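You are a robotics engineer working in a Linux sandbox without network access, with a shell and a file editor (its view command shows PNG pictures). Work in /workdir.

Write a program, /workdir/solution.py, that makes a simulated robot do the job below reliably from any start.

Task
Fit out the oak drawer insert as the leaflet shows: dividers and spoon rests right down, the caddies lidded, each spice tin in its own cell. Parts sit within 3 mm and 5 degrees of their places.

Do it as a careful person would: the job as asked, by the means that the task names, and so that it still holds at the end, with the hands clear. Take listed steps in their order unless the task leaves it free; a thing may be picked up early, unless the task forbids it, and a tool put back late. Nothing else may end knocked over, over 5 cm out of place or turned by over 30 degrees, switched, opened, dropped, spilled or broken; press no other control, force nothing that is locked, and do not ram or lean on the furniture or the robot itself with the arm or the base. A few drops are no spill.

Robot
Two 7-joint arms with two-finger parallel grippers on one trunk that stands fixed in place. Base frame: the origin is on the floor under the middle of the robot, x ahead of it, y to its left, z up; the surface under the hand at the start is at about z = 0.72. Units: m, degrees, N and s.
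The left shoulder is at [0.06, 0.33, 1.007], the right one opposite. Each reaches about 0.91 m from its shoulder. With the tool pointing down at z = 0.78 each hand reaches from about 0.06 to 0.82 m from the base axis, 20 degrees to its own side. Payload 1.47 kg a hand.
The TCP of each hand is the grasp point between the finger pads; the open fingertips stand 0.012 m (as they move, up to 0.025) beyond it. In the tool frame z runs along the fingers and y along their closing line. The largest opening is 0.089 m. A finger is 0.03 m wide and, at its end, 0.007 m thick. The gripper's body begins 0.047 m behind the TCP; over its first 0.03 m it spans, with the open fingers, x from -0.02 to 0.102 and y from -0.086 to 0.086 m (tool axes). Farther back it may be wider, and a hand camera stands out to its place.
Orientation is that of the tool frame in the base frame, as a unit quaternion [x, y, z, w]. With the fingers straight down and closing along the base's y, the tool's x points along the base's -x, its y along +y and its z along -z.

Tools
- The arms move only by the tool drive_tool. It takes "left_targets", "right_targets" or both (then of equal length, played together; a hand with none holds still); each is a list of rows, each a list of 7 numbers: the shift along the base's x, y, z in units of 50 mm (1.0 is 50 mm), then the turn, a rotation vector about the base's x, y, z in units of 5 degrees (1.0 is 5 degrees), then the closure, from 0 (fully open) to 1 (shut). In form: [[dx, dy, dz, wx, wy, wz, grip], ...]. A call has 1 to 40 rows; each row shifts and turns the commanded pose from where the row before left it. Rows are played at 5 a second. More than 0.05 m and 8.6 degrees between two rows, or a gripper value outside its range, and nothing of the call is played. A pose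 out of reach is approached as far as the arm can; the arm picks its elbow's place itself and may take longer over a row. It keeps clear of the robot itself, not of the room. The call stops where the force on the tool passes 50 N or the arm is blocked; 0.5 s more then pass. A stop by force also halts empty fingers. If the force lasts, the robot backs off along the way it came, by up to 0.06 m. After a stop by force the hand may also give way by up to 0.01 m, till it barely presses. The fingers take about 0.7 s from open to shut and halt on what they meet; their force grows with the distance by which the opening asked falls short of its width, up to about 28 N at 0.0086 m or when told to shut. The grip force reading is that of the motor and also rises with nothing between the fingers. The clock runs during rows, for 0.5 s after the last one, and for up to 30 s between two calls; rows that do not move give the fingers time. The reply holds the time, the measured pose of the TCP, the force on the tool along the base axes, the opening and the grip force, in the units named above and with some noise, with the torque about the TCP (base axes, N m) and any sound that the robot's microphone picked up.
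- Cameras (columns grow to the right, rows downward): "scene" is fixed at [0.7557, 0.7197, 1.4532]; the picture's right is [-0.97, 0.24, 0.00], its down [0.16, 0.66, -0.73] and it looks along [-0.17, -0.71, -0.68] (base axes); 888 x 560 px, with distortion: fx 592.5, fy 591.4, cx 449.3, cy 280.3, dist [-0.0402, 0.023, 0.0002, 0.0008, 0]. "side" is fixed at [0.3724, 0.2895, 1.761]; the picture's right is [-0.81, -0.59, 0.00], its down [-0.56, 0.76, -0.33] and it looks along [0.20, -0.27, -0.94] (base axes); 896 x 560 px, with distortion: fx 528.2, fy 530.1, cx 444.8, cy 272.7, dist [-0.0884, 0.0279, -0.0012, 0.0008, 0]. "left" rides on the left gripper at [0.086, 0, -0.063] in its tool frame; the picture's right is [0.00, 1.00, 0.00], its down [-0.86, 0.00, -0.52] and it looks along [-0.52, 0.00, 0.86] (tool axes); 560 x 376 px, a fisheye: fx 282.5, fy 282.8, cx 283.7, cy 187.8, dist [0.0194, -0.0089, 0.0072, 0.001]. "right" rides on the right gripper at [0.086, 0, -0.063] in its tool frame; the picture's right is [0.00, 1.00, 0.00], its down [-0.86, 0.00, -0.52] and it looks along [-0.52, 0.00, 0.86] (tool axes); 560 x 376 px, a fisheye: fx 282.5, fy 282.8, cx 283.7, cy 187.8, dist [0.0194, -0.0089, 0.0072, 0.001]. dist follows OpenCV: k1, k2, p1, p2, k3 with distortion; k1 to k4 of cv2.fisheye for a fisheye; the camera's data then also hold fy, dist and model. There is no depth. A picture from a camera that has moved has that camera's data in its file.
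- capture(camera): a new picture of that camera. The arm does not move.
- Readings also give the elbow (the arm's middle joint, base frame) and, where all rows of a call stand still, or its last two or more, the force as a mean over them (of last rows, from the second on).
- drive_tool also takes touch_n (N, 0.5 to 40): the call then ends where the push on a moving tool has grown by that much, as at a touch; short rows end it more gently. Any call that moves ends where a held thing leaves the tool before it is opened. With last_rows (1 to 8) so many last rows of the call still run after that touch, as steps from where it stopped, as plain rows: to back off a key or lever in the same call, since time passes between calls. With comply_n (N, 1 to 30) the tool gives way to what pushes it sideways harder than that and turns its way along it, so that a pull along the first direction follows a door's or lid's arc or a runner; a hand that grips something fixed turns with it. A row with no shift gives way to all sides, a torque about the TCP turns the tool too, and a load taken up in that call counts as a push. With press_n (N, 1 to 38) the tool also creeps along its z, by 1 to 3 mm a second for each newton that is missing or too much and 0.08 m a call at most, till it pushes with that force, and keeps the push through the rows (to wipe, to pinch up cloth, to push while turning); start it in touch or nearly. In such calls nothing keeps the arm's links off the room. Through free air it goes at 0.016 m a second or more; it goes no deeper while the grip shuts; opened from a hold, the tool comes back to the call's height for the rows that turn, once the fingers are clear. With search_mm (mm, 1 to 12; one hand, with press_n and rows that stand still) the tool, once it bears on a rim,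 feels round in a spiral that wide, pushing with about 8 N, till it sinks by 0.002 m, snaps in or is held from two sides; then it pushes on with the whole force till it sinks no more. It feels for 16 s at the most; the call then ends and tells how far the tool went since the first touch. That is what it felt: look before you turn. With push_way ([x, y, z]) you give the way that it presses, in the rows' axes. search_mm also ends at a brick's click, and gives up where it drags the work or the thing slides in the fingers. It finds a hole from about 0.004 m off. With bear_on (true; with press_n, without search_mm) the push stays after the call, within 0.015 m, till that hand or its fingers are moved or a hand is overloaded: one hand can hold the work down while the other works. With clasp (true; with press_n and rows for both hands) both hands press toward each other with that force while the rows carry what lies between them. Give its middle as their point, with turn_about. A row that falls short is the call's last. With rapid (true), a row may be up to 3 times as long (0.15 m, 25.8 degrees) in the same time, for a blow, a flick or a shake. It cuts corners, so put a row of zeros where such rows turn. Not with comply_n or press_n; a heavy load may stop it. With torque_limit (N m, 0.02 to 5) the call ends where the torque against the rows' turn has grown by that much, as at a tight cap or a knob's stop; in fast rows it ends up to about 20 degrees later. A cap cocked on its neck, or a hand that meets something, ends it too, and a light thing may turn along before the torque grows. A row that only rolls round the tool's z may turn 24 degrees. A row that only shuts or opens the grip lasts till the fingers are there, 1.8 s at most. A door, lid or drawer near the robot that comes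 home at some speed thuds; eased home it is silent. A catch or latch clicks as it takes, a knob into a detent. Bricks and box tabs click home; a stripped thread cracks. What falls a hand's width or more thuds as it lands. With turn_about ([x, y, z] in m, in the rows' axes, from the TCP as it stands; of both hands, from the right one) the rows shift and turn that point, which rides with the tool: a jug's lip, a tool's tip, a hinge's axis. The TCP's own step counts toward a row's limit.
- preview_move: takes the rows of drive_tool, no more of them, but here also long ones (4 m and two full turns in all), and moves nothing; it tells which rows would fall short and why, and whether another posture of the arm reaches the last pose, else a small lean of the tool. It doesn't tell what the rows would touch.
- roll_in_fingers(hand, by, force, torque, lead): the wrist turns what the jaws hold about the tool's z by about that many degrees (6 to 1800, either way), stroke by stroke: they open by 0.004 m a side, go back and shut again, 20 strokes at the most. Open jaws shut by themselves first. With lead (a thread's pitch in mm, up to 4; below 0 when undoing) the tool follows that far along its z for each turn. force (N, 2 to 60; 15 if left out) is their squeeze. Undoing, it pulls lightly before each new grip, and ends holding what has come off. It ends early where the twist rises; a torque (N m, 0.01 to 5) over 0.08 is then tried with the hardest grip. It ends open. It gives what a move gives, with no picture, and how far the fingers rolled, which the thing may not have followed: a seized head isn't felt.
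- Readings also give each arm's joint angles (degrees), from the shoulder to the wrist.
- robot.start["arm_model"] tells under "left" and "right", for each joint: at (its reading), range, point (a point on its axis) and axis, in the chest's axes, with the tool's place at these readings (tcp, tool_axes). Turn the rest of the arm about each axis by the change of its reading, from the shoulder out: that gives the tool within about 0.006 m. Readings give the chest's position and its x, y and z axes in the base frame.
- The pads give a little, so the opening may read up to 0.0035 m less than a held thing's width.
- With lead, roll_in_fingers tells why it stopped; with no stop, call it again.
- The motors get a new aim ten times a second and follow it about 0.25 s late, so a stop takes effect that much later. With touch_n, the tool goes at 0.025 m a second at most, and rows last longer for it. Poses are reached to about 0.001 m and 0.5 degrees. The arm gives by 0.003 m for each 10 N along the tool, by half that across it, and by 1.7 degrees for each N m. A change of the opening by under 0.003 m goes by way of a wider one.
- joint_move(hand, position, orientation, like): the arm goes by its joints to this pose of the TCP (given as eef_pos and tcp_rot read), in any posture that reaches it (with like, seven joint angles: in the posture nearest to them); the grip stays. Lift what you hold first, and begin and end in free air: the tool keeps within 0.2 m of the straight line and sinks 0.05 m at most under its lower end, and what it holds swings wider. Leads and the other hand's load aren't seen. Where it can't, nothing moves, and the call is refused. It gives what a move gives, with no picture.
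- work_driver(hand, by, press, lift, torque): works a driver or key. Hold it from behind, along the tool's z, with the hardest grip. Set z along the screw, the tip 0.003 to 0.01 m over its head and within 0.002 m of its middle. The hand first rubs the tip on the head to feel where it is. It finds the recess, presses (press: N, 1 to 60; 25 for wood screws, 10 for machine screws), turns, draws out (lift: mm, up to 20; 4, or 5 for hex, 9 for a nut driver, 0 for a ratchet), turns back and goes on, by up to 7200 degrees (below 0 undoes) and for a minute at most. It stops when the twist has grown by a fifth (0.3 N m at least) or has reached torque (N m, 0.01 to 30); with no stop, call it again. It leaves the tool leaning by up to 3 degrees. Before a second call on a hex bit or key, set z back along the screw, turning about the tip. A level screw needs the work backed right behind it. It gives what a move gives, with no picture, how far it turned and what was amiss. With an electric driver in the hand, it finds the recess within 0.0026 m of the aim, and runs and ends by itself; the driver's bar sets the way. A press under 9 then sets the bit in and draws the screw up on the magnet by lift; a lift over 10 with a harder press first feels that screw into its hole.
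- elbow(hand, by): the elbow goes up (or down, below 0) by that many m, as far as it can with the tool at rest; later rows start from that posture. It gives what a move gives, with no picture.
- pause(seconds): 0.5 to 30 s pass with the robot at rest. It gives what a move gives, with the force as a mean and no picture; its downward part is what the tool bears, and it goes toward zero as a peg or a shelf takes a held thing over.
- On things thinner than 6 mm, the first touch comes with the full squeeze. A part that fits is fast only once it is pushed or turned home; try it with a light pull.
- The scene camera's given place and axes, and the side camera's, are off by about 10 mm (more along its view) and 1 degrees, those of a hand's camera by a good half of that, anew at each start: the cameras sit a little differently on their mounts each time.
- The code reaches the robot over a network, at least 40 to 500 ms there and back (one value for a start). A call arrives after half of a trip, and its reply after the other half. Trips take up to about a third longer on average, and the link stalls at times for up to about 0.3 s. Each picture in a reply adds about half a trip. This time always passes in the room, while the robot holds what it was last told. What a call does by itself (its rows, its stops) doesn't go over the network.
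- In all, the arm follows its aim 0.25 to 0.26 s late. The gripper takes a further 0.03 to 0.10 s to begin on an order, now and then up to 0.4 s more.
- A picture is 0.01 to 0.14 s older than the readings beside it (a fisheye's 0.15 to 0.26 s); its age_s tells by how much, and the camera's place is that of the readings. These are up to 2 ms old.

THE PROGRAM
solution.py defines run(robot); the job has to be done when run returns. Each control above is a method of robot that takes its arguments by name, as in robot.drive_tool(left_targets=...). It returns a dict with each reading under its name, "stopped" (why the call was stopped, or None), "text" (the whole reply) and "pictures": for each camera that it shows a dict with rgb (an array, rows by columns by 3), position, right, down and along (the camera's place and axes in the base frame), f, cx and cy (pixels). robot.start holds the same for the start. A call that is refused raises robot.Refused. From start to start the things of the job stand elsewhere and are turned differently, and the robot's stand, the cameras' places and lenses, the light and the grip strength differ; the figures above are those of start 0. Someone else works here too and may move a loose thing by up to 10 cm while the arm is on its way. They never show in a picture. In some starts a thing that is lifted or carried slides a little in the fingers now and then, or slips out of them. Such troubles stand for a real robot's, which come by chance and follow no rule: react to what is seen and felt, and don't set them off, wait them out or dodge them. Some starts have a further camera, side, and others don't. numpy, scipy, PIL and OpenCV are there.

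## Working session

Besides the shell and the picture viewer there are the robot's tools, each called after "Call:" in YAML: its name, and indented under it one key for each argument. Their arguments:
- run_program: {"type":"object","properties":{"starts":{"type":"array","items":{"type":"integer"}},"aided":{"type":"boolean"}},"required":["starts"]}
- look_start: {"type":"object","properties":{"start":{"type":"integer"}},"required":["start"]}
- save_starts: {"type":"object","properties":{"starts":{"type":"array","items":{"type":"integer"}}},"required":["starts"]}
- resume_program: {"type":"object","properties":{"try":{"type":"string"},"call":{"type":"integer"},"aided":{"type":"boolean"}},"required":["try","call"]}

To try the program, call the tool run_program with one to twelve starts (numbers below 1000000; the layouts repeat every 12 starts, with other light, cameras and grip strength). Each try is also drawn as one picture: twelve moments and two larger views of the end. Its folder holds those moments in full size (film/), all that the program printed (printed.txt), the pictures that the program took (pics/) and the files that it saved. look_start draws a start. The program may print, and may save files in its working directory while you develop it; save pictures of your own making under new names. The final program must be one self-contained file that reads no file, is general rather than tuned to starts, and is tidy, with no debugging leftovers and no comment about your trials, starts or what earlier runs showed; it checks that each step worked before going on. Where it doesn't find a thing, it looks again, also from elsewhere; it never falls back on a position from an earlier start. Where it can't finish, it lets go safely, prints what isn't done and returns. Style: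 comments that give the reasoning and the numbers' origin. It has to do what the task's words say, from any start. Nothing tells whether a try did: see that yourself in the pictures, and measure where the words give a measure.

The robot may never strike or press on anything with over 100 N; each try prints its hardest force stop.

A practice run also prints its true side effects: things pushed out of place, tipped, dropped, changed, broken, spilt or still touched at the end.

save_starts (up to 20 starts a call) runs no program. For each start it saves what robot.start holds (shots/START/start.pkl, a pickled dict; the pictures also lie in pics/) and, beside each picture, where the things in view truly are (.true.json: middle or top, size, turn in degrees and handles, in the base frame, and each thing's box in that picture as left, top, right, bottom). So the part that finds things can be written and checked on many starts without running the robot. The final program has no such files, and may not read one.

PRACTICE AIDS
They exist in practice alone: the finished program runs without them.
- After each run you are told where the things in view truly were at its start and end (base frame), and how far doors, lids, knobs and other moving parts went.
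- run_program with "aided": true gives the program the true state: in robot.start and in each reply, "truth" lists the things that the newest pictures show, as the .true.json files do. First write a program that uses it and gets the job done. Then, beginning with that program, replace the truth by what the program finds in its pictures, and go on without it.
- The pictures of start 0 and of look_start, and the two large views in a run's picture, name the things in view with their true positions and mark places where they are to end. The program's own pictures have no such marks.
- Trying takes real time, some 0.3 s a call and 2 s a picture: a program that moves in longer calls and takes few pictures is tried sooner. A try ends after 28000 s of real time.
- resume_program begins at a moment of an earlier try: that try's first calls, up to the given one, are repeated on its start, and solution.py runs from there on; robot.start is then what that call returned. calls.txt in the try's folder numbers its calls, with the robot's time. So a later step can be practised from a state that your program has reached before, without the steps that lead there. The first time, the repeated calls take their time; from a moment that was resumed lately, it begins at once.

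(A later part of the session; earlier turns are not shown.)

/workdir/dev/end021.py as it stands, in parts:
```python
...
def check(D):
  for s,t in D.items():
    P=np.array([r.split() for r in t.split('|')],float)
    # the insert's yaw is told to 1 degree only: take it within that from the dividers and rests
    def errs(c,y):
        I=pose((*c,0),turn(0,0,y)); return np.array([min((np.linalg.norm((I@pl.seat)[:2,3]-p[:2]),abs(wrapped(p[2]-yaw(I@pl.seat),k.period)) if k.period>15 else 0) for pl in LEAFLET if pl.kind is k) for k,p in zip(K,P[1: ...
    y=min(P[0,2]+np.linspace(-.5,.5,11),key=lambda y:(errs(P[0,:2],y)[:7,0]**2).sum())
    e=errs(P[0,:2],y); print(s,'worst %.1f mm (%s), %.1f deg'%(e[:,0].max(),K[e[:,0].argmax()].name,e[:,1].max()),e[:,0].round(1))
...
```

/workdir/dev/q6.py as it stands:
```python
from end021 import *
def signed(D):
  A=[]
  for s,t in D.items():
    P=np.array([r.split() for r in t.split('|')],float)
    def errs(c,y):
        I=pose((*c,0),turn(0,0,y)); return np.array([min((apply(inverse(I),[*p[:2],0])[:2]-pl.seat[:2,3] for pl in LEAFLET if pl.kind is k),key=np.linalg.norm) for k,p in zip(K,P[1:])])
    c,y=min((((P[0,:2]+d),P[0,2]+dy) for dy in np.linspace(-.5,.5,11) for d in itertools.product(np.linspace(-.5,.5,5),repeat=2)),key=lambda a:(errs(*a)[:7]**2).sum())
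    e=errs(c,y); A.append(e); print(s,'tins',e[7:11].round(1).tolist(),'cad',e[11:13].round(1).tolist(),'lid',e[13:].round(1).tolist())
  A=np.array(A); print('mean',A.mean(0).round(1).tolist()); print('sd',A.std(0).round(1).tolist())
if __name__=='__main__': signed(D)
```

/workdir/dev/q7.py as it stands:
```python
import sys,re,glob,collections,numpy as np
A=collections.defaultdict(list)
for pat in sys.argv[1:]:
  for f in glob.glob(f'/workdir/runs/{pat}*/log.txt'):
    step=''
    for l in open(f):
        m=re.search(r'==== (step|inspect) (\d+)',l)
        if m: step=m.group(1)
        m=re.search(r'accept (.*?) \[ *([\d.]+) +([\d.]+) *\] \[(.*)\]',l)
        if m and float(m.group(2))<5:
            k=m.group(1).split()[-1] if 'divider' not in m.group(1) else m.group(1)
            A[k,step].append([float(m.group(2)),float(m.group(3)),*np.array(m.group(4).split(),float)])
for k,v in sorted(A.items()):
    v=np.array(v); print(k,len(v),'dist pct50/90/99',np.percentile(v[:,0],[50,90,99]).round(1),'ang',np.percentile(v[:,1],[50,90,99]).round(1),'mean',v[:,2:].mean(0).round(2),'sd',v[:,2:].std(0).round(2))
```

Call:
run_program:
  starts: [103,104,105,106,107,108,109,110,111,112,113,114]
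  aided: true

```text
start 103: the program ran to its end; ended at 1595 s after 810 calls; force stops 0; side effects: none; picture: runs/022_start103/film.png
truly, at the start (base frame, m): oak drawer insert middle [0.581, 0.005, 0.748], turned -98.0 degrees; long divider middle [0.75, -0.01, 0.747], turned -90.0 degrees; cross divider middle [0.615, 0.29, 0.747], turned 0.0 degrees; long divider middle [0.792, -0.01, 0.747], turned -90.0 degrees; cross divider middle [0.615, 0.246, 0.747], turned 0.0 degrees; spoon rest middle [0.434, 0.364, 0.745], turned -28.0 degrees; spoon rest middle [0.558, 0.356, 0.745], turned 37.0 degrees; spoon rest middle [0.806, 0.361, 0.745], turned 1.0 degrees; pepper tin middle [0.426, -0.352, 0.751], turned -67.0 degrees; paprika tin middle [0.619, -0.284, 0.751], turned -89.0 degrees; thyme tin middle [0.509, -0.395, 0.751], turned -98.0 degrees; curry tin middle [0.478, -0.26, 0.751], turned -100.0 degrees; walnut caddy middle [0.696, -0.282, 0.749], turned -95.0 degrees; caddy lid middle [0.777, -0.256, 0.733], turned -96.0 degrees; walnut caddy middle [0.674, -0.416, 0.749], turned -92.0 degrees; caddy lid middle [0.758, -0.412, 0.733], turned -82.0 degrees
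truly, at the end (base frame, m): oak drawer insert middle [0.581, 0.005, 0.748], turned -98.0 degrees; long divider middle [0.547, 0.01, 0.754], turned -98.0 degrees; cross divider middle [0.574, -0.05, 0.754], turned -8.0 degrees; long divider middle [0.615, 0.0, 0.754], turned -98.0 degrees; cross divider middle [0.564, -0.118, 0.754], turned -8.0 degrees; spoon rest middle [0.663, 0.089, 0.751], turned -8.0 degrees; spoon rest middle [0.594, 0.098, 0.751], turned -8.0 degrees; spoon rest middle [0.527, 0.107, 0.751], turned -8.0 degrees; pepper tin middle [0.569, -0.083, 0.763], turned -155.0 degrees; paprika tin middle [0.559, -0.152, 0.763], turned -87.0 degrees; thyme tin middle [0.5, -0.074, 0.763], turned -86.0 degrees; curry tin middle [0.49, -0.142, 0.763], turned -97.0 degrees; walnut caddy middle [0.637, -0.093, 0.761], turned -98.0 degrees; caddy lid middle [0.638, -0.093, 0.797], turned -98.0 degrees; walnut caddy middle [0.629, -0.161, 0.761], turned -98.0 degrees; caddy lid middle [0.628, -0.161, 0.797], turned -98.0 degrees
Mishap: the pepper tin has left the fingers
Mishap: the pepper tin has left the fingers
Mishap: the thyme tin has left the fingers
Mishap: the curry tin isn't seen in its place
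All parts are in their places.

start 104: the program ran to its end; ended at 1237 s after 726 calls; force stops 0; side effects: none; picture: runs/022_start104/film.png
truly, at the start (base frame, m): oak drawer insert middle [0.6, -0.01, 0.748], turned -95.0 degrees; long divider middle [0.75, -0.01, 0.747], turned -90.0 degrees; cross divider middle [0.615, 0.29, 0.747], turned 0.0 degrees; long divider middle [0.792, -0.01, 0.747], turned -90.0 degrees; cross divider middle [0.615, 0.246, 0.747], turned 0.0 degrees; spoon rest middle [0.546, 0.353, 0.745], turned 28.0 degrees; spoon rest middle [0.628, 0.368, 0.745], turned -1.0 degrees; spoon rest middle [0.625, 0.426, 0.745], turned -32.0 degrees; pepper tin middle [0.424, -0.337, 0.751], turned -71.0 degrees; paprika tin middle [0.606, -0.265, 0.751], turned -84.0 degrees; thyme tin middle [0.516, -0.371, 0.751], turned -64.0 degrees; curry tin middle [0.513, -0.285, 0.751], turned -87.0 degrees; walnut caddy middle [0.685, -0.265, 0.749], turned -87.0 degrees; caddy lid middle [0.783, -0.275, 0.733], turned -83.0 degrees; walnut caddy middle [0.61, -0.405, 0.749], turned -62.0 degrees; caddy lid middle [0.762, -0.414, 0.733], turned -91.0 degrees
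truly, at the end (base frame, m): oak drawer insert middle [0.6, -0.01, 0.748], turned -95.0 degrees; long divider middle [0.566, -0.007, 0.754], turned -95.0 degrees; cross divider middle [0.595, -0.064, 0.754], turned -5.0 degrees; long divider middle [0.634, -0.013, 0.754], turned -95.0 degrees; cross divider middle [0.589, -0.133, 0.754], turned -5.0 degrees; spoon rest middle [0.678, 0.078, 0.751], turned -6.0 degrees; spoon rest middle [0.609, 0.084, 0.751], turned -5.0 degrees; spoon rest middle [0.538, 0.09, 0.751], turned -5.0 degrees; pepper tin middle [0.591, -0.1, 0.763], turned -71.0 degrees; paprika tin middle [0.586, -0.167, 0.763], turned -78.0 degrees; thyme tin middle [0.523, -0.092, 0.763], turned -63.0 degrees; curry tin middle [0.516, -0.161, 0.763], turned -82.0 degrees; walnut caddy middle [0.66, -0.105, 0.761], turned -95.0 degrees; caddy lid middle [0.66, -0.105, 0.797], turned -95.0 degrees; walnut caddy middle [0.655, -0.174, 0.761], turned -5.0 degrees; caddy lid middle [0.655, -0.174, 0.797], turned -95.0 degrees
Mishap: the fingers didn't get the lid
All parts are in their places.

start 105: the program ran to its end; ended at 1397 s after 812 calls; force stops 0; side effects: none; picture: runs/022_start105/film.png
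truly, at the start (base frame, m): oak drawer insert middle [0.549, -0.022, 0.748], turned -94.0 degrees; long divider middle [0.75, -0.01, 0.747], turned -90.0 degrees; cross divider middle [0.615, 0.29, 0.747], turned 0.0 degrees; long divider middle [0.792, -0.01, 0.747], turned -90.0 degrees; cross divider middle [0.615, 0.246, 0.747], turned 0.0 degrees; spoon rest middle [0.424, 0.354, 0.745], turned 37.0 degrees; spoon rest middle [0.573, 0.392, 0.745], turned 9.0 degrees; spoon rest middle [0.726, 0.394, 0.745], turned -18.0 degrees; pepper tin middle [0.508, -0.41, 0.751], turned -79.0 degrees; paprika tin middle [0.596, -0.281, 0.751], turned -99.0 degrees; thyme tin middle [0.606, -0.406, 0.751], turned -89.0 degrees; curry tin middle [0.425, -0.282, 0.751], turned -111.0 degrees; walnut caddy middle [0.705, -0.288, 0.749], turned -82.0 degrees; caddy lid middle [0.791, -0.286, 0.733], turned -95.0 degrees; walnut caddy middle [0.687, -0.397, 0.749], turned -79.0 degrees; caddy lid middle [0.781, -0.37, 0.733], turned -87.0 degrees
truly, at the end (base frame, m): oak drawer insert middle [0.549, -0.022, 0.748], turned -93.0 degrees; long divider middle [0.514, -0.02, 0.754], turned -94.0 degrees; cross divider middle [0.545, -0.077, 0.754], turned -3.0 degrees; long divider middle [0.583, -0.024, 0.754], turned -94.0 degrees; cross divider middle [0.542, -0.146, 0.754], turned -3.0 degrees; spoon rest middle [0.623, 0.068, 0.751], turned -3.0 degrees; spoon rest middle [0.554, 0.072, 0.751], turned -3.0 degrees; spoon rest middle [0.486, 0.077, 0.751], turned -3.0 degrees; pepper tin middle [0.544, -0.112, 0.763], turned -79.0 degrees; paprika tin middle [0.54, -0.18, 0.763], turned -92.0 degrees; thyme tin middle [0.474, -0.108, 0.763], turned -80.0 degrees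; curry tin middle [0.471, -0.176, 0.763], turned -106.0 degrees; walnut caddy middle [0.613, -0.116, 0.761], turned -93.0 degrees; caddy lid middle [0.613, -0.116, 0.797], turned -93.0 degrees; walnut caddy middle [0.609, -0.185, 0.761], turned -3.0 degrees; caddy lid middle [0.609, -0.185, 0.797], turned -93.0 degrees
Mishap: the lid isn't seen in its place
Mishap: the lid doesn't go down
Mishap: the thyme tin isn't where it was
All parts are in their places.

start 106: the program ran to its end; ended at 1061 s after 619 calls; force stops 0; side effects: none; picture: runs/022_start106/film.png
truly, at the start (base frame, m): oak drawer insert middle [0.546, -0.017, 0.748], turned -94.0 degrees; long divider middle [0.75, -0.01, 0.747], turned -90.0 degrees; cross divider middle [0.615, 0.29, 0.747], turned 0.0 degrees; long divider middle [0.792, -0.01, 0.747], turned -90.0 degrees; cross divider middle [0.615, 0.246, 0.747], turned 0.0 degrees; spoon rest middle [0.451, 0.379, 0.745], turned -38.0 degrees; spoon rest middle [0.575, 0.404, 0.745], turned -2.0 degrees; spoon rest middle [0.791, 0.232, 0.745], turned 36.0 degrees; pepper tin middle [0.492, -0.374, 0.751], turned -93.0 degrees; paprika tin middle [0.616, -0.284, 0.751], turned -88.0 degrees; thyme tin middle [0.602, -0.379, 0.751], turned -120.0 degrees; curry tin middle [0.446, -0.271, 0.751], turned -88.0 degrees; walnut caddy middle [0.702, -0.292, 0.749], turned -94.0 degrees; caddy lid middle [0.781, -0.287, 0.733], turned -88.0 degrees; walnut caddy middle [0.695, -0.373, 0.749], turned -90.0 degrees; caddy lid middle [0.781, -0.393, 0.733], turned -105.0 degrees
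truly, at the end (base frame, m): oak drawer insert middle [0.547, -0.017, 0.748], turned -94.0 degrees; long divider middle [0.512, -0.014, 0.754], turned -94.0 degrees; cross divider middle [0.544, -0.071, 0.754], turned -4.0 degrees; long divider middle [0.581, -0.019, 0.754], turned -94.0 degrees; cross divider middle [0.539, -0.14, 0.754], turned -4.0 degrees; spoon rest middle [0.621, 0.073, 0.751], turned -4.0 degrees; spoon rest middle [0.553, 0.077, 0.751], turned -4.0 degrees; spoon rest middle [0.484, 0.082, 0.751], turned -4.0 degrees; pepper tin middle [0.541, -0.107, 0.763], turned -90.0 degrees; paprika tin middle [0.536, -0.175, 0.763], turned -92.0 degrees; thyme tin middle [0.472, -0.102, 0.763], turned -127.0 degrees; curry tin middle [0.468, -0.17, 0.763], turned -94.0 degrees; walnut caddy middle [0.61, -0.11, 0.761], turned -94.0 degrees; caddy lid middle [0.61, -0.11, 0.797], turned -94.0 degrees; walnut caddy middle [0.605, -0.179, 0.761], turned -94.0 degrees; caddy lid middle [0.604, -0.179, 0.797], turned -94.0 degrees
All parts are in their places.

start 107: the program ran to its end; ended at 1071 s after 643 calls; force stops 0; side effects: none; picture: runs/022_start107/film.png
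truly, at the start (base frame, m): oak drawer insert middle [0.571, -0.001, 0.748], turned -81.0 degrees; long divider middle [0.75, -0.01, 0.747], turned -90.0 degrees; cross divider middle [0.615, 0.29, 0.747], turned 0.0 degrees; long divider middle [0.792, -0.01, 0.747], turned -90.0 degrees; cross divider middle [0.615, 0.246, 0.747], turned 0.0 degrees; spoon rest middle [0.454, 0.272, 0.745], turned 33.0 degrees; spoon rest middle [0.625, 0.372, 0.745], turned 17.0 degrees; spoon rest middle [0.757, 0.39, 0.745], turned -22.0 degrees; pepper tin middle [0.402, -0.307, 0.751], turned -93.0 degrees; paprika tin middle [0.611, -0.292, 0.751], turned -102.0 degrees; thyme tin middle [0.524, -0.373, 0.751], turned -117.0 degrees; curry tin middle [0.5, -0.28, 0.751], turned -77.0 degrees; walnut caddy middle [0.696, -0.294, 0.749], turned -90.0 degrees; caddy lid middle [0.787, -0.28, 0.733], turned -87.0 degrees; walnut caddy middle [0.635, -0.401, 0.749], turned -88.0 degrees; caddy lid middle [0.75, -0.399, 0.733], turned -91.0 degrees
truly, at the end (base frame, m): oak drawer insert middle [0.571, -0.001, 0.748], turned -81.0 degrees; long divider middle [0.538, -0.006, 0.754], turned -81.0 degrees; cross divider middle [0.581, -0.055, 0.754], turned 9.0 degrees; long divider middle [0.606, 0.005, 0.754], turned -81.0 degrees; cross divider middle [0.591, -0.123, 0.754], turned 9.0 degrees; spoon rest middle [0.625, 0.103, 0.751], turned 9.0 degrees; spoon rest middle [0.556, 0.093, 0.751], turned 9.0 degrees; spoon rest middle [0.487, 0.081, 0.751], turned 9.0 degrees; pepper tin middle [0.587, -0.089, 0.763], turned -90.0 degrees; paprika tin middle [0.597, -0.158, 0.763], turned -107.0 degrees; thyme tin middle [0.517, -0.101, 0.763], turned -110.0 degrees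; curry tin middle [0.529, -0.169, 0.763], turned -72.0 degrees; walnut caddy middle [0.654, -0.077, 0.761], turned -80.0 degrees; caddy lid middle [0.654, -0.077, 0.797], turned -80.0 degrees; walnut caddy middle [0.666, -0.146, 0.761], turned -80.0 degrees; caddy lid middle [0.665, -0.146, 0.797], turned -80.0 degrees
All parts are in their places.

start 108: the program ran to its end; ended at 1138 s after 701 calls; force stops 0; side effects: none; picture: runs/022_start108/film.png
truly, at the start (base frame, m): oak drawer insert middle [0.571, -0.001, 0.748], turned -104.0 degrees; long divider middle [0.75, -0.01, 0.747], turned -90.0 degrees; cross divider middle [0.615, 0.29, 0.747], turned 0.0 degrees; long divider middle [0.792, -0.01, 0.747], turned -90.0 degrees; cross divider middle [0.615, 0.246, 0.747], turned 0.0 degrees; spoon rest middle [0.5, 0.394, 0.745], turned 17.0 degrees; spoon rest middle [0.578, 0.396, 0.745], turned -3.0 degrees; spoon rest middle [0.81, 0.336, 0.745], turned 7.0 degrees; pepper tin middle [0.427, -0.318, 0.751], turned -61.0 degrees; paprika tin middle [0.607, -0.272, 0.751], turned -94.0 degrees; thyme tin middle [0.54, -0.347, 0.751], turned -89.0 degrees; curry tin middle [0.52, -0.273, 0.751], turned -92.0 degrees; walnut caddy middle [0.694, -0.278, 0.749], turned -85.0 degrees; caddy lid middle [0.773, -0.291, 0.733], turned -92.0 degrees; walnut caddy middle [0.633, -0.378, 0.749], turned -102.0 degrees; caddy lid middle [0.738, -0.397, 0.733], turned -102.0 degrees
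truly, at the end (base frame, m): oak drawer insert middle [0.571, -0.001, 0.748], turned -104.0 degrees; long divider middle [0.538, 0.007, 0.754], turned -104.0 degrees; cross divider middle [0.558, -0.055, 0.754], turned -14.0 degrees; long divider middle [0.604, -0.01, 0.754], turned -104.0 degrees; cross divider middle [0.541, -0.122, 0.754], turned -14.0 degrees; spoon rest middle [0.661, 0.073, 0.751], turned -14.0 degrees; spoon rest middle [0.594, 0.09, 0.751], turned -14.0 degrees; spoon rest middle [0.528, 0.106, 0.751], turned -14.0 degrees; pepper tin middle [0.55, -0.089, 0.763], turned -63.0 degrees; paprika tin middle [0.533, -0.156, 0.763], turned -100.0 degrees; thyme tin middle [0.482, -0.072, 0.763], turned -84.0 degrees; curry tin middle [0.466, -0.139, 0.763], turned -87.0 degrees; walnut caddy middle [0.616, -0.105, 0.761], turned -104.0 degrees; caddy lid middle [0.616, -0.106, 0.797], turned -104.0 degrees; walnut caddy middle [0.599, -0.171, 0.761], turned -104.0 degrees; caddy lid middle [0.6, -0.172, 0.797], turned -104.0 degrees
All parts are in their places.

start 109: the program ran to its end; ended at 1540 s after 830 calls; force stops 0; side effects: none; picture: runs/022_start109/film.png
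truly, at the start (base frame, m): oak drawer insert middle [0.565, 0.016, 0.748], turned -97.0 degrees; long divider middle [0.75, -0.01, 0.747], turned -90.0 degrees; cross divider middle [0.615, 0.29, 0.747], turned 0.0 degrees; long divider middle [0.792, -0.01, 0.747], turned -90.0 degrees; cross divider middle [0.615, 0.246, 0.747], turned 0.0 degrees; spoon rest middle [0.54, 0.407, 0.745], turned 39.0 degrees; spoon rest middle [0.501, 0.335, 0.745], turned -16.0 degrees; spoon rest middle [0.677, 0.386, 0.745], turned 36.0 degrees; pepper tin middle [0.432, -0.271, 0.751], turned -56.0 degrees; paprika tin middle [0.609, -0.254, 0.751], turned -102.0 degrees; thyme tin middle [0.469, -0.382, 0.751], turned -92.0 degrees; curry tin middle [0.518, -0.293, 0.751], turned -95.0 degrees; walnut caddy middle [0.688, -0.25, 0.749], turned -88.0 degrees; caddy lid middle [0.794, -0.286, 0.733], turned -93.0 degrees; walnut caddy middle [0.697, -0.35, 0.749], turned -101.0 degrees; caddy lid middle [0.728, -0.439, 0.733], turned -101.0 degrees
truly, at the end (base frame, m): oak drawer insert middle [0.564, 0.019, 0.748], turned -97.0 degrees; long divider middle [0.53, 0.023, 0.754], turned -97.0 degrees; cross divider middle [0.558, -0.036, 0.754], turned -7.0 degrees; long divider middle [0.598, 0.015, 0.754], turned -97.0 degrees; cross divider middle [0.55, -0.104, 0.754], turned -7.0 degrees; spoon rest middle [0.575, 0.113, 0.751], turned -6.0 degrees; spoon rest middle [0.644, 0.104, 0.751], turned -7.0 degrees; spoon rest middle [0.507, 0.12, 0.751], turned -7.0 degrees; pepper tin middle [0.554, -0.07, 0.763], turned -62.0 degrees; paprika tin middle [0.545, -0.138, 0.763], turned -102.0 degrees; thyme tin middle [0.485, -0.062, 0.763], turned -93.0 degrees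; curry tin middle [0.477, -0.131, 0.763], turned -88.0 degrees; walnut caddy middle [0.623, -0.079, 0.761], turned -96.0 degrees; caddy lid middle [0.623, -0.079, 0.797], turned -97.0 degrees; walnut caddy middle [0.615, -0.146, 0.761], turned -96.0 degrees; caddy lid middle [0.615, -0.145, 0.797], turned -96.0 degrees
Mishap: the caddy isn't seen in its place
Mishap: the thyme tin isn't where it was
Mishap: the thyme tin isn't seen in its place
All parts are in their places.

start 110: the program ran to its end; ended at 1224 s after 763 calls; force stops 0; side effects: none; picture: runs/022_start110/film.png
truly, at the start (base frame, m): oak drawer insert middle [0.551, 0.01, 0.748], turned -100.0 degrees; long divider middle [0.75, -0.01, 0.747], turned -90.0 degrees; cross divider middle [0.615, 0.29, 0.747], turned 0.0 degrees; long divider middle [0.792, -0.01, 0.747], turned -90.0 degrees; cross divider middle [0.615, 0.246, 0.747], turned 0.0 degrees; spoon rest middle [0.457, 0.275, 0.745], turned -10.0 degrees; spoon rest middle [0.527, 0.333, 0.745], turned 19.0 degrees; spoon rest middle [0.609, 0.372, 0.745], turned -23.0 degrees; pepper tin middle [0.418, -0.333, 0.751], turned -53.0 degrees; paprika tin middle [0.613, -0.262, 0.751], turned -96.0 degrees; thyme tin middle [0.579, -0.389, 0.751], turned -116.0 degrees; curry tin middle [0.534, -0.269, 0.751], turned -97.0 degrees; walnut caddy middle [0.689, -0.278, 0.749], turned -91.0 degrees; caddy lid middle [0.781, -0.264, 0.733], turned -95.0 degrees; walnut caddy middle [0.674, -0.359, 0.749], turned -106.0 degrees; caddy lid middle [0.686, -0.457, 0.733], turned -122.0 degrees
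truly, at the end (base frame, m): oak drawer insert middle [0.551, 0.01, 0.748], turned -100.0 degrees; long divider middle [0.517, 0.015, 0.754], turned -100.0 degrees; cross divider middle [0.542, -0.044, 0.754], turned -10.0 degrees; long divider middle [0.585, 0.004, 0.754], turned -100.0 degrees; cross divider middle [0.53, -0.113, 0.754], turned -10.0 degrees; spoon rest middle [0.636, 0.091, 0.751], turned -10.0 degrees; spoon rest middle [0.568, 0.103, 0.751], turned -10.0 degrees; spoon rest middle [0.499, 0.114, 0.751], turned -10.0 degrees; pepper tin middle [0.537, -0.079, 0.763], turned -55.0 degrees; paprika tin middle [0.525, -0.146, 0.763], turned -97.0 degrees; thyme tin middle [0.468, -0.066, 0.763], turned -125.0 degrees; curry tin middle [0.457, -0.134, 0.763], turned -96.0 degrees; walnut caddy middle [0.604, -0.089, 0.761], turned -100.0 degrees; caddy lid middle [0.604, -0.089, 0.797], turned -100.0 degrees; walnut caddy middle [0.593, -0.158, 0.761], turned -99.0 degrees; caddy lid middle [0.593, -0.158, 0.797], turned -99.0 degrees
Mishap: the paprika tin has left the fingers
Mishap: the thyme tin isn't seen in its place
All parts are in their places.

start 111: the program ran to its end; ended at 1542 s after 758 calls; force stops 0; side effects: none; picture: runs/022_start111/film.png
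truly, at the start (base frame, m): oak drawer insert middle [0.577, -0.004, 0.748], turned -85.0 degrees; long divider middle [0.75, -0.01, 0.747], turned -90.0 degrees; cross divider middle [0.615, 0.29, 0.747], turned 0.0 degrees; long divider middle [0.792, -0.01, 0.747], turned -90.0 degrees; cross divider middle [0.615, 0.246, 0.747], turned 0.0 degrees; spoon rest middle [0.506, 0.365, 0.745], turned -27.0 degrees; spoon rest middle [0.606, 0.367, 0.745], turned -24.0 degrees; spoon rest middle [0.768, 0.377, 0.745], turned -11.0 degrees; pepper tin middle [0.429, -0.314, 0.751], turned -128.0 degrees; paprika tin middle [0.608, -0.29, 0.751], turned -107.0 degrees; thyme tin middle [0.547, -0.387, 0.751], turned -54.0 degrees; curry tin middle [0.523, -0.275, 0.751], turned -90.0 degrees; walnut caddy middle [0.692, -0.291, 0.749], turned -91.0 degrees; caddy lid middle [0.776, -0.257, 0.733], turned -103.0 degrees; walnut caddy middle [0.648, -0.377, 0.749], turned -74.0 degrees; caddy lid middle [0.743, -0.401, 0.733], turned -74.0 degrees
truly, at the end (base frame, m): oak drawer insert middle [0.577, -0.004, 0.748], turned -85.0 degrees; long divider middle [0.543, -0.006, 0.754], turned -85.0 degrees; cross divider middle [0.582, -0.058, 0.754], turned 5.0 degrees; long divider middle [0.611, -0.001, 0.754], turned -85.0 degrees; cross divider middle [0.587, -0.127, 0.754], turned 5.0 degrees; spoon rest middle [0.638, 0.096, 0.751], turned 5.0 degrees; spoon rest middle [0.57, 0.09, 0.751], turned 5.0 degrees; spoon rest middle [0.499, 0.084, 0.751], turned 5.0 degrees; pepper tin middle [0.584, -0.093, 0.763], turned -124.0 degrees; paprika tin middle [0.59, -0.162, 0.763], turned -101.0 degrees; thyme tin middle [0.515, -0.099, 0.763], turned -54.0 degrees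; curry tin middle [0.521, -0.167, 0.763], turned -92.0 degrees; walnut caddy middle [0.653, -0.086, 0.761], turned -86.0 degrees; caddy lid middle [0.653, -0.087, 0.797], turned -86.0 degrees; walnut caddy middle [0.658, -0.155, 0.761], turned -85.0 degrees; caddy lid middle [0.658, -0.155, 0.797], turned -85.0 degrees
Mishap: the cross divider has left the fingers
Mishap: the caddy isn't seen in its place
Mishap: the lid isn't seen in its place
All parts are in their places.

start 112: the program ran to its end; ended at 1301 s after 795 calls; force stops 0; side effects: none; picture: runs/022_start112/film.png
truly, at the start (base frame, m): oak drawer insert middle [0.555, -0.005, 0.748], turned -104.0 degrees; long divider middle [0.75, -0.01, 0.747], turned -90.0 degrees; cross divider middle [0.615, 0.29, 0.747], turned 0.0 degrees; long divider middle [0.792, -0.01, 0.747], turned -90.0 degrees; cross divider middle [0.615, 0.246, 0.747], turned 0.0 degrees; spoon rest middle [0.5, 0.367, 0.745], turned -26.0 degrees; spoon rest middle [0.598, 0.361, 0.745], turned 18.0 degrees; spoon rest middle [0.72, 0.334, 0.745], turned -29.0 degrees; pepper tin middle [0.403, -0.326, 0.751], turned -91.0 degrees; paprika tin middle [0.594, -0.292, 0.751], turned -94.0 degrees; thyme tin middle [0.508, -0.387, 0.751], turned -83.0 degrees; curry tin middle [0.51, -0.294, 0.751], turned -83.0 degrees; walnut caddy middle [0.674, -0.293, 0.749], turned -93.0 degrees; caddy lid middle [0.773, -0.258, 0.733], turned -94.0 degrees; walnut caddy middle [0.63, -0.4, 0.749], turned -86.0 degrees; caddy lid middle [0.777, -0.36, 0.733], turned -121.0 degrees
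truly, at the end (base frame, m): oak drawer insert middle [0.555, -0.005, 0.748], turned -104.0 degrees; long divider middle [0.522, 0.003, 0.754], turned -104.0 degrees; cross divider middle [0.541, -0.058, 0.754], turned -14.0 degrees; long divider middle [0.588, -0.014, 0.754], turned -104.0 degrees; cross divider middle [0.525, -0.126, 0.754], turned -14.0 degrees; spoon rest middle [0.645, 0.069, 0.751], turned -14.0 degrees; spoon rest middle [0.579, 0.086, 0.751], turned -14.0 degrees; spoon rest middle [0.512, 0.103, 0.751], turned -14.0 degrees; pepper tin middle [0.533, -0.091, 0.763], turned -90.0 degrees; paprika tin middle [0.515, -0.159, 0.763], turned -92.0 degrees; thyme tin middle [0.467, -0.075, 0.763], turned -87.0 degrees; curry tin middle [0.448, -0.142, 0.763], turned -84.0 degrees; walnut caddy middle [0.601, -0.11, 0.761], turned -105.0 degrees; caddy lid middle [0.601, -0.109, 0.797], turned -105.0 degrees; walnut caddy middle [0.582, -0.175, 0.761], turned -15.0 degrees; caddy lid middle [0.582, -0.176, 0.797], turned -105.0 degrees
Mishap: the lid isn't seen in its place
Mishap: the pepper tin isn't seen in its place
Mishap: the curry tin isn't seen in its place
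All parts are in their places.

start 113: the program ran to its end; ended at 1196 s after 670 calls; force stops 0; side effects: none; picture: runs/022_start113/film.png
truly, at the start (base frame, m): oak drawer insert middle [0.548, 0.003, 0.748], turned -97.0 degrees; long divider middle [0.75, -0.01, 0.747], turned -90.0 degrees; cross divider middle [0.615, 0.29, 0.747], turned 0.0 degrees; long divider middle [0.792, -0.01, 0.747], turned -90.0 degrees; cross divider middle [0.615, 0.246, 0.747], turned 0.0 degrees; spoon rest middle [0.506, 0.391, 0.745], turned -11.0 degrees; spoon rest middle [0.634, 0.396, 0.745], turned -12.0 degrees; spoon rest middle [0.771, 0.315, 0.745], turned 21.0 degrees; pepper tin middle [0.387, -0.356, 0.751], turned -83.0 degrees; paprika tin middle [0.603, -0.264, 0.751], turned -81.0 degrees; thyme tin middle [0.542, -0.398, 0.751], turned -61.0 degrees; curry tin middle [0.476, -0.269, 0.751], turned -93.0 degrees; walnut caddy middle [0.692, -0.282, 0.749], turned -109.0 degrees; caddy lid middle [0.776, -0.268, 0.733], turned -85.0 degrees; walnut caddy middle [0.668, -0.411, 0.749], turned -61.0 degrees; caddy lid middle [0.761, -0.392, 0.733], turned -81.0 degrees
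truly, at the end (base frame, m): oak drawer insert middle [0.548, 0.003, 0.748], turned -97.0 degrees; long divider middle [0.514, 0.007, 0.754], turned -97.0 degrees; cross divider middle [0.541, -0.052, 0.754], turned -7.0 degrees; long divider middle [0.582, -0.002, 0.754], turned -97.0 degrees; cross divider middle [0.532, -0.12, 0.754], turned -7.0 degrees; spoon rest middle [0.629, 0.088, 0.751], turned -7.0 degrees; spoon rest middle [0.56, 0.096, 0.751], turned -7.0 degrees; spoon rest middle [0.493, 0.105, 0.751], turned -8.0 degrees; pepper tin middle [0.537, -0.086, 0.763], turned -78.0 degrees; paprika tin middle [0.528, -0.154, 0.763], turned -77.0 degrees; thyme tin middle [0.468, -0.077, 0.763], turned -66.0 degrees; curry tin middle [0.46, -0.146, 0.763], turned -97.0 degrees; walnut caddy middle [0.605, -0.095, 0.761], turned -97.0 degrees; caddy lid middle [0.605, -0.095, 0.797], turned -97.0 degrees; walnut caddy middle [0.597, -0.163, 0.761], turned -7.0 degrees; caddy lid middle [0.597, -0.164, 0.797], turned -97.0 degrees
Mishap: the cross divider has left the fingers
All parts are in their places.

start 114: the program ran to its end; ended at 1180 s after 664 calls; force stops 0; side effects: none; picture: runs/022_start114/film.png
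truly, at the start (base frame, m): oak drawer insert middle [0.591, 0.012, 0.748], turned -83.0 degrees; long divider middle [0.75, -0.01, 0.747], turned -90.0 degrees; cross divider middle [0.615, 0.29, 0.747], turned 0.0 degrees; long divider middle [0.792, -0.01, 0.747], turned -90.0 degrees; cross divider middle [0.615, 0.246, 0.747], turned 0.0 degrees; spoon rest middle [0.483, 0.337, 0.745], turned -31.0 degrees; spoon rest middle [0.56, 0.33, 0.745], turned 3.0 degrees; spoon rest middle [0.693, 0.416, 0.745], turned 14.0 degrees; pepper tin middle [0.432, -0.251, 0.751], turned -83.0 degrees; paprika tin middle [0.596, -0.277, 0.751], turned -90.0 degrees; thyme tin middle [0.594, -0.376, 0.751], turned -123.0 degrees; curry tin middle [0.522, -0.279, 0.751], turned -85.0 degrees; walnut caddy middle [0.696, -0.263, 0.749], turned -93.0 degrees; caddy lid middle [0.79, -0.261, 0.733], turned -82.0 degrees; walnut caddy middle [0.688, -0.357, 0.749], turned -92.0 degrees; caddy lid middle [0.777, -0.389, 0.733], turned -92.0 degrees
truly, at the end (base frame, m): oak drawer insert middle [0.591, 0.012, 0.748], turned -83.0 degrees; long divider middle [0.557, 0.008, 0.754], turned -83.0 degrees; cross divider middle [0.598, -0.043, 0.754], turned 7.0 degrees; long divider middle [0.626, 0.016, 0.754], turned -83.0 degrees; cross divider middle [0.606, -0.111, 0.754], turned 7.0 degrees; spoon rest middle [0.649, 0.114, 0.751], turned 7.0 degrees; spoon rest middle [0.581, 0.106, 0.751], turned 7.0 degrees; spoon rest middle [0.512, 0.098, 0.751], turned 7.0 degrees; pepper tin middle [0.602, -0.077, 0.763], turned -83.0 degrees; paprika tin middle [0.611, -0.146, 0.763], turned -65.0 degrees; thyme tin middle [0.534, -0.085, 0.763], turned -125.0 degrees; curry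 tin middle [0.543, -0.153, 0.763], turned -84.0 degrees; walnut caddy middle [0.671, -0.069, 0.761], turned -83.0 degrees; caddy lid middle [0.671, -0.069, 0.797], turned -83.0 degrees; walnut caddy middle [0.679, -0.138, 0.761], turned -83.0 degrees; caddy lid middle [0.68, -0.137, 0.797], turned -83.0 degrees
Mishap: the curry tin has left the fingers
All parts are in their places.
```

```bash
cd /workdir; ./keeppics 022; cat > dev/end022.py <<'E'
from q6 import *
D={
103:"581 5 -98|547 10 -98|615 0 -98|574 -50 -8|564 -118 -8|663 89 -8|594 98 -8|527 107 -8|569 -83 0|559 -152 0|500 -74 0|490 -142 0|637 -93 -98|629 -161 -98|638 -93 -98|628 -161 -98",
104:"600 -10 -95|566 -7 -95|634 -13 -95|595 -64 -5|589 -133 -5|678 78 -6|609 84 -5|538 90 -5|591 -100 0|586 -167 0|523 -92 0|516 -161 0|660 -105 -95|655 -174 -5|660 -105 -95|655 -174 -95",
105:"549 -22 -93.5|514 -20 -94|583 -24 -94|545 -77 -3|542 -146 -3|623 68 -3|554 72 -3|486 77 -3|544 -112 0|540 -180 0|474 -108 0|471 -176 0|613 -116 -93|609 -185 -3|613 -116 -93|609 -185 -93",
106:"547 -17 -94|512 -14 -94|581 -19 -94|544 -71 -4|539 -140 -4|621 73 -4|553 77 -4|484 82 -4|541 -107 0|536 -175 0|472 -102 0|468 -170 0|610 -110 -94|605 -179 -94|610 -110 -94|604 -179 -94",
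107:"571 -1 -81|538 -6 -81|606 5 -81|581 -55 9|591 -123 9|625 103 9|556 93 9|487 81 9|587 -89 0|597 -158 0|517 -101 0|529 -169 0|654 -77 -80|666 -146 -80|654 -77 -80|665 -146 -80",
108:"571 -1 -104|538 7 -104|604 -10 -104|558 -55 -14|541 -122 -14|661 73 -14|594 90 -14|528 106 -14|550 -89 0|533 -156 0|482 -72 0|466 -139 0|616 -105 -104|599 -171 -104|616 -106 -104|600 -172 -104",
109:"564 19 -97|530 23 -97|598 15 -97|558 -36 -7|550 -104 -7|575 113 -6|644 104 -7|507 120 -7|554 -70 0|545 -138 0|485 -62 0|477 -131 0|623 -79 -96|615 -146 -96|623 -79 -97|615 -145 -96",
110:"551 10 -100|517 15 -100|585 4 -100|542 -44 -10|530 -113 -10|636 91 -10|568 103 -10|499 114 -10|537 -79 0|525 -146 0|468 -66 0|457 -134 0|604 -89 -100|593 -158 -99|604 -89 -100|593 -158 -99",
111:"577 -4 -85|543 -6 -85|611 -1 -85|582 -58 5|587 -127 5|638 96 5|570 90 5|499 84 5|584 -93 0|590 -162 0|515 -99 0|521 -167 0|653 -86 -86|658 -155 -85|653 -87 -86|658 -155 -85",
112:"555 -5 -104|522 3 -104|588 -14 -104|541 -58 -14|525 -126 -14|645 69 -14|579 86 -14|512 103 -14|533 -91 0|515 -159 0|467 -75 0|448 -142 0|601 -110 -105|582 -175 -15|601 -109 -105|582 -176 -105",
113:"548 3 -97|514 7 -97|582 -2 -97|541 -52 -7|532 -120 -7|629 88 -7|560 96 -7|493 105 -8|537 -86 0|528 -154 0|468 -77 0|460 -146 0|605 -95 -97|597 -163 -7|605 -95 -97|597 -164 -97",
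114:"591 12 -83|557 8 -83|626 16 -83|598 -43 7|606 -111 7|649 114 7|581 106 7|512 98 7|602 -77 0|611 -146 0|534 -85 0|543 -153 0|671 -69 -83|679 -138 -83|671 -69 -83|680 -137 -83"}
if __name__=='__main__': check(D); signed(D)
E
cd dev; python3 end022.py; python3 q7.py 022; grep -c SKEW ../runs/022*/log.txt
```

```text
103 worst 1.8 mm (caddy), 0.0 deg [0.3 0.3 0.8 0.3 0.6 0.4 1.6 0.8 0.1 0.2 0.7 0.3 1.8 1.2 0.9]
104 worst 1.7 mm (spoon rest), 0.9 deg [0.4 0.4 0.8 0.5 0.9 0.6 1.7 1.3 0.9 1.1 1.4 0.8 0.4 0.8 0.4]
105 worst 1.1 mm (thyme tin), 0.6 deg [0.6 0.4 0.7 0.4 0.5 0.6 0.8 0.7 0.5 1.1 0.3 0.7 0.9 0.7 0.9]
106 worst 2.0 mm (lid), 0.4 deg [1.  0.5 1.  0.8 0.8 0.1 0.6 0.8 1.1 0.5 0.9 0.7 1.  0.7 2. ]
107 worst 1.7 mm (pepper tin), 0.8 deg [1.2 1.1 1.2 0.4 1.  0.9 0.8 1.7 0.9 0.7 0.9 1.4 1.6 1.4 0.7]
108 worst 1.6 mm (paprika tin), 0.2 deg [0.6 0.7 0.8 0.9 0.5 0.4 1.5 1.6 1.6 1.2 1.5 0.3 0.6 1.3 1.1]
109 worst 1.8 mm (lid), 0.7 deg [0.3 0.3 0.6 0.5 0.3 0.8 0.9 0.5 0.7 0.2 0.6 1.4 1.1 1.4 1.8]
110 worst 1.6 mm (pepper tin), 0.9 deg [0.9 0.1 0.5 0.9 0.8 0.8 0.8 1.6 1.3 0.5 1.3 1.1 1.3 1.1 1.3]
111 worst 1.6 mm (caddy), 0.8 deg [1.  0.4 0.9 0.7 0.3 0.9 1.4 0.5 0.3 0.7 0.9 1.4 1.6 0.5 1.6]
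112 worst 1.8 mm (caddy), 0.6 deg [0.7 0.6 0.4 1.2 0.3 0.6 0.6 0.7 0.8 1.2 1.  1.8 0.8 1.4 0.5]
113 worst 1.5 mm (lid), 0.5 deg [0.5 0.5 0.5 0.2 0.6 0.6 1.2 0.7 0.7 0.3 1.4 0.4 1.3 0.4 1.5]
114 worst 2.4 mm (curry tin), 0.4 deg [0.3 0.7 0.8 0.8 0.5 0.9 0.5 0.7 1.9 1.3 2.4 1.2 1.3 1.2 2.3]
103 tins [[-0.9, 0.1], [-0.2, -0.2], [-0.2, -0.5], [-0.5, -0.9]] cad [[-0.5, -0.2], [-1.0, 1.4]] lid [[-0.6, 0.8], [-0.9, 0.4]]
104 tins [[1.2, -0.9], [-0.6, 0.0], [-0.7, -0.4], [-0.4, -1.2]] cad [[0.0, -0.8], [0.2, 0.4]] lid [[0.0, -0.8], [0.2, 0.4]]
105 tins [[0.6, 0.6], [-0.3, 0.6], [0.8, -0.5], [-0.2, 0.5]] cad [[0.5, 0.7], [0.6, 0.8]] lid [[0.5, 0.7], [0.6, 0.8]]
106 tins [[1.2, -0.1], [0.4, -0.8], [0.5, -0.2], [-0.4, 0.0]] cad [[-0.2, -0.0], [0.0, -0.7]] lid [[-0.2, -0.0], [0.1, -1.7]]
107 tins [[0.1, 1.0], [0.8, -0.2], [0.6, -1.0], [0.7, -0.1]] cad [[-0.9, 0.1], [0.1, 0.8]] lid [[-0.9, 0.1], [-0.0, -0.2]]
108 tins [[0.5, 0.7], [0.7, 0.5], [0.6, -0.4], [0.5, 0.4]] cad [[-0.0, -0.4], [-0.9, -0.8]] lid [[0.9, -0.1], [-0.1, 0.4]]
109 tins [[-0.2, 0.2], [-0.6, -0.8], [-0.1, -0.3], [0.4, -0.2]] cad [[0.7, 0.8], [-0.8, 0.6]] lid [[0.7, 0.8], [-1.8, 0.5]]
110 tins [[0.4, 1.1], [-0.6, 0.6], [-0.7, -0.1], [-0.8, 0.6]] cad [[-1.2, -0.2], [-0.3, 0.7]] lid [[-1.2, -0.2], [-0.3, 0.7]]
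111 tins [[0.0, -0.5], [0.3, -0.3], [0.2, -0.8], [-0.5, -0.5]] cad [[-1.2, -0.1], [-1.0, -0.9]] lid [[-0.2, -0.2], [-1.0, -0.9]]
112 tins [[-1.2, -0.4], [0.2, -1.1], [-0.4, 0.7], [0.3, -1.2]] cad [[0.5, 1.1], [-0.9, -1.2]] lid [[-0.5, 0.9], [0.1, -1.0]]
113 tins [[-0.0, 0.4], [-0.4, 0.4], [0.0, -0.2], [0.5, 0.9]] cad [[0.0, 0.0], [-0.5, 1.0]] lid [[0.0, 0.0], [0.5, 1.1]]
114 tins [[0.1, 0.2], [0.7, 1.2], [0.2, 0.7], [-0.2, 1.9]] cad [[0.1, 0.7], [0.6, 0.7]] lid [[0.1, 0.7], [-0.3, 1.8]]
mean [[-0.1, 0.0], [0.1, -0.3], [-0.1, 0.1], [-0.1, 0.0], [-0.1, 0.1], [0.0, 0.2], [0.1, -0.0], [0.2, 0.2], [0.0, -0.0], [0.1, -0.2], [-0.0, 0.0], [-0.2, 0.1], [-0.3, 0.2], [-0.1, 0.2], [-0.2, 0.2]]
sd [[0.3, 0.3], [0.2, 0.3], [0.3, 0.4], [0.3, 0.3], [0.4, 0.4], [0.4, 0.4], [0.4, 0.9], [0.7, 0.6], [0.5, 0.7], [0.5, 0.5], [0.5, 0.9], [0.6, 0.5], [0.6, 0.8], [0.6, 0.5], [0.7, 0.9]]
('caddy', 'inspect') 26 dist pct50/90/99 [0.9 1.6 2.4] ang [0.3 0.5 0.6] mean [-0.2  -0.08  0.05] sd [0.82 0.76 0.17]
('caddy', 'step') 29 dist pct50/90/99 [0.7 2.4 3.1] ang [0.2 0.3 0.6] mean [-0.2  -0.26  0.01] sd [0.88 0.98 0.05]
('cross divider', 'inspect') 24 dist pct50/90/99 [0.8 1.2 1.3] ang [0.2 0.4 1. ] mean [0.3  0.   0.05] sd [0.54 0.5  0.37]
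('cross divider', 'step') 24 dist pct50/90/99 [0.4 0.9 1.1] ang [0.  0.1 0.2] mean [0.36 0.08 0.  ] sd [0.31 0.33 0.  ]
('lid', 'inspect') 74 dist pct50/90/99 [0.9 1.3 1.5] ang [0.5 0.7 1.8] mean [0.06 0.1  0.05] sd [0.77 0.45 0.16]
('lid', 'step') 32 dist pct50/90/99 [0.8 2.7 3.5] ang [0.3 0.6 4.2] mean [ 0.45  0.39 -0.01] sd [0.99 0.92 0.06]
('long divider', 'inspect') 24 dist pct50/90/99 [0.6 1.  1.1] ang [0.2 0.4 0.4] mean [ 0.03  0.19 -0.02] sd [0.52 0.36 0.22]
('long divider', 'step') 24 dist pct50/90/99 [0.4 0.7 0.8] ang [0.  0.1 0.2] mean [0.02 0.16 0.  ] sd [0.34 0.32 0.  ]
('rest', 'inspect') 36 dist pct50/90/99 [0.8 1.2 1.4] ang [0.5 0.9 1.3] mean [ 0.32  0.13 -0.13] sd [0.8  0.38 0.19]
('rest', 'step') 36 dist pct50/90/99 [0.7 1.3 1.5] ang [0.2 0.3 0.4] mean [0.39 0.   0.  ] sd [0.7  0.31 0.  ]
('tin', 'inspect') 72 dist pct50/90/99 [0.8 1.3 1.5] ang [0.7 1.2 1.5] mean [0.08 0.64 0.2 ] sd [0.6  0.63 0.34]
('tin', 'step') 57 dist pct50/90/99 [0.8 3.3 3.8] ang [0.  0.  0.9] mean [ 0.47 -0.05 -0.  ] sd [0.97 1.11 0.05]
../runs/022_start103/log.txt:1
../runs/022_start104/log.txt:0
../runs/022_start105/log.txt:1
../runs/022_start106/log.txt:0
../runs/022_start107/log.txt:0
../runs/022_start108/log.txt:1
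../runs/022_start109/log.txt:2
../runs/022_start110/log.txt:1
../runs/022_start111/log.txt:2
../runs/022_start112/log.txt:3
../runs/022_start113/log.txt:0
../runs/022_start114/log.txt:0
```

```bash
cd /workdir; for s in 103 105 109 110 111 112; do echo "== $s"; grep -E "SKEW|MISHAP|centred|accept (caddy|lid|.* tin) \[ *[0-9]\.|==== (step (7|8|9|1.)|inspect [5-8])" runs/022_start$s/log.txt | sed 's/cpu[0-9]* //; s/array//' | awk '/SKEW/{n=7} /MISHAP/{n=n>4?n:4} n>0{print; n--}' | cut -c1-150; done
```

```text
== 103
 975.4 c520 MISHAP the pepper tin has left the fingers
1006.4 c540 ==== step 11 pepper tin
1037.9 c550 MISHAP the pepper tin has left the fingers
1068.6 c570 ==== step 11 pepper tin
1154.1 c599 ==== step 12 paprika tin
1203.0 c618 centred [0.33, -0.21, 0.0, -0.19, -0.24, 0.21] [([-1.1,  1. ,  0.7])]
1330.4 c681 MISHAP the thyme tin has left the fingers
1361.0 c700 ==== step 13 thyme tin
1410.6 c717 centred [-0.01, -0.01, 0.0, -0.01, 0.02, 0.12] [([-0.1,  0.4,  0. ])]
1417.3 c722 accept thyme tin [0.33 0.  ] [-0.1 -0.3 -0. ]
1455.5 c738 SKEW curry tin [-2.7 -2.  -0. ]
1460.8 c743 centred [-0.3, -0.22, 0.3, -0.16, 0.05, -0.05] [([ 0.6,  0. , -0.6])]
1467.5 c748 accept curry tin [3.68 0.  ] [ 2.8 -2.3  0. ]
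1467.5 c748 MISHAP the curry tin isn't seen in its place
1496.5 c766 ==== step 14 curry tin
1496.5 c766 accept curry tin [3.63 0.53] [ 2.8 -1.9  0.2]
1544.6 c782 centred [-0.2, 0.34, 0.3, 0.29, -0.09, 0.11] [([-0.1,  0.8,  0.2])]
== 105
 810.7 c469 SKEW lid [ 2.  -2.2  0. ]
 813.4 c472 centred [0.18, 0.08, 0.49, 0.19, 0.02, 0.28] [([-1.3,  1.3, -0.8])]
 819.5 c477 accept lid [3.53 0.04] [ 2.6  2.4 -0. ]
 819.5 c477 MISHAP the lid isn't seen in its place
 848.0 c496 ==== step 9 lid
 848.0 c496 accept lid [3.4  0.37] [2.6 2.1 0.2]
 909.1 c538 MISHAP the lid doesn't go down
 990.8 c584 ==== step 9 lid
1027.4 c605 centred [-0.2, -0.11, -0.09, -0.09, 0.19, 0.12] [([-0.2,  0.5,  0.7])]
1033.1 c610 accept lid [0.96 0.37] [ 1.   0.1 -0. ]
1247.5 c730 MISHAP the thyme tin isn't where it was
1270.5 c746 ==== step 13 thyme tin
1319.0 c766 centred [-0.13, 0.12, 0.2, -0.24, 0.05, -0.11] [([ 0. , -0.6,  1.1])]
1325.2 c771 accept thyme tin [1.42 0.  ] [ 0.9 -1.1  0. ]
== 109
 780.4 c418 SKEW caddy [-1.8  2.3  0. ]
 787.5 c425 centred [0.29, 0.01, 0.1, 0.02, 0.04, -0.06] [([  0.7, -12.2,   2.5])]
 794.5 c430 accept caddy [3.26 0.05] [-2.1 -2.5 -0. ]
 794.5 c430 MISHAP the caddy isn't seen in its place
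 827.6 c449 ==== step 8 caddy
 827.6 c449 accept caddy [1.99 0.21] [ 0.1 -1.9  0.2]
 827.6 c449 ==== inspect 5
1241.8 c679 MISHAP the thyme tin isn't where it was
1267.0 c695 ==== step 13 thyme tin
1312.4 c710 SKEW thyme tin [2.7 2.1 0. ]
1316.6 c714 centred [0.4, 0.39, 0.3, 0.2, 0.01, -0.03] [([-0.3,  0.5, -0.2])]
1323.3 c719 accept thyme tin [3.94 0.  ] [-2.7  2.9  0. ]
1323.3 c719 MISHAP the thyme tin isn't seen in its place
1359.1 c742 ==== step 13 thyme tin
1359.1 c742 accept thyme tin [5.04 1.1 ] [-3.4  4.5  0.2]
1432.2 c767 centred [0.25, 0.07, -0.0, -0.31, -0.1, 0.26] [([-0.2, -1.3,  2.9])]
== 110
 876.6 c562 MISHAP the paprika tin has left the fingers
 900.9 c581 ==== step 12 paprika tin
 952.0 c603 centred [-0.28, -0.01, 0.33, -0.0, 0.5, -0.1] [([0. , 0.6, 1. ])]
 957.7 c608 accept paprika tin [0.5 0. ] [-0.4 -0.3  0. ]
1038.7 c659 SKEW thyme tin [-2.8 -2.  -0. ]
1041.8 c662 centred [0.05, -0.12, 0.0, -0.01, 0.02, 0.24] [([-1. , -0.3,  2.2])]
1047.9 c667 accept thyme tin [2.77 0.  ] [ 1.9 -2.   0. ]
1047.9 c667 MISHAP the thyme tin isn't seen in its place
1073.9 c686 ==== step 13 thyme tin
1073.9 c686 accept thyme tin [2.64 0.75] [ 2.  -1.3 -0. ]
1133.7 c704 centred [0.26, 0.34, 0.11, -0.2, 0.21, 0.21] [([ 0.9, -0.1,  0.6])]
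== 111
 368.1 c191 MISHAP the cross divider has left the fingers
 796.4 c384 ==== step 7 caddy
 838.8 c402 centred [-0.04, 0.35, 0.0, -0.0, 0.01, -0.21] [([-0.1,  0.1, -0.4])]
 846.5 c407 accept caddy [0.51 0.18] [-0.5  0.2 -0. ]
 886.3 c425 SKEW caddy [-1.9 -2.3  0. ]
 898.2 c435 centred [-0.19, 0.72, 0.2, 0.07, 0.0, -0.03] [([1.1, 7.2, 0.1])]
 905.9 c440 accept caddy [2.56 0.2 ] [ 1.5 -2.1  0. ]
 905.9 c440 MISHAP the caddy isn't seen in its place
 933.0 c457 ==== step 8 caddy
 933.0 c457 accept caddy [2.38 0.32] [ 1.2 -2.2 -0.1]
 970.8 c473 centred [0.03, 0.15, 0.0, -0.01, 0.01, -0.26] [([ 0. , -0.1, -0.4])]
1053.5 c515 SKEW lid [ 2.3 -1.9  0. ]
1055.8 c517 centred [-0.28, 0.22, 0.28, 0.21, 0.15, -0.26] [([-0.5,  1.5,  0.2])]
1062.7 c522 accept lid [2.62 0.02] [ 1.5  2.1 -0. ]
1062.7 c522 MISHAP the lid isn't seen in its place
1097.4 c540 ==== step 9 lid
1097.4 c540 accept lid [2.68 0.11] [ 1.4  2.3 -0.2]
1144.0 c567 centred [-0.04, 0.32, -0.1, -0.07, 0.02, -0.43] [([ 0.4, -0.6, -0.1])]
== 112
 747.4 c465 SKEW lid [ 1.5 -2.6 -0. ]
 748.1 c466 centred [-0.12, -0.09, 0.0, -0.11, -0.23, -0.01] [([1.3, 0.9, 0.3])]
 753.8 c471 accept lid [2.78 0.56] [ 2.  2. -0.]
 753.8 c471 MISHAP the lid isn't seen in its place
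 779.0 c490 ==== step 9 lid
 779.0 c490 accept lid [2.72 0.33] [ 1.9  1.9 -0.2]
 810.6 c510 centred [0.35, -0.13, 0.29, -0.12, 0.22, -0.27] [([-0.6, -1.3,  2. ])]
 919.1 c577 SKEW pepper tin [ 1.7 -2.9 -0. ]
 920.7 c579 centred [-0.05, 0.07, 0.0, 0.01, -0.14, 0.24] [([ 0.5,  0.2, -0.2])]
 926.6 c584 accept pepper tin [3.27 0.  ] [2.3 2.4 0. ]
 926.6 c584 MISHAP the pepper tin isn't seen in its place
 951.6 c602 ==== step 11 pepper tin
 951.6 c602 accept pepper tin [3.47 0.67] [ 2.2  3.  -0.3]
1023.2 c631 centred [0.15, 0.14, 0.11, 0.04, -0.1, -0.18] [([-1.3,  0.2,  2.1])]
1187.4 c727 SKEW curry tin [ 1.7 -2.9 -0. ]
1189.0 c729 centred [0.2, 0.27, -0.2, -0.01, 0.01, 0.02] [([-0.7, -1. , -0.1])]
1194.7 c734 accept curry tin [3.46 0.  ] [2.8 2.1 0. ]
1194.7 c734 MISHAP the curry tin isn't seen in its place
1216.2 c751 ==== step 14 curry tin
1216.2 c751 accept curry tin [3.42 1.12] [ 1.6  3.4 -0. ]
1262.3 c769 centred [-0.34, -0.13, 0.0, 0.15, 0.21, -0.02] [([0.3, 0.1, 0. ])]
```

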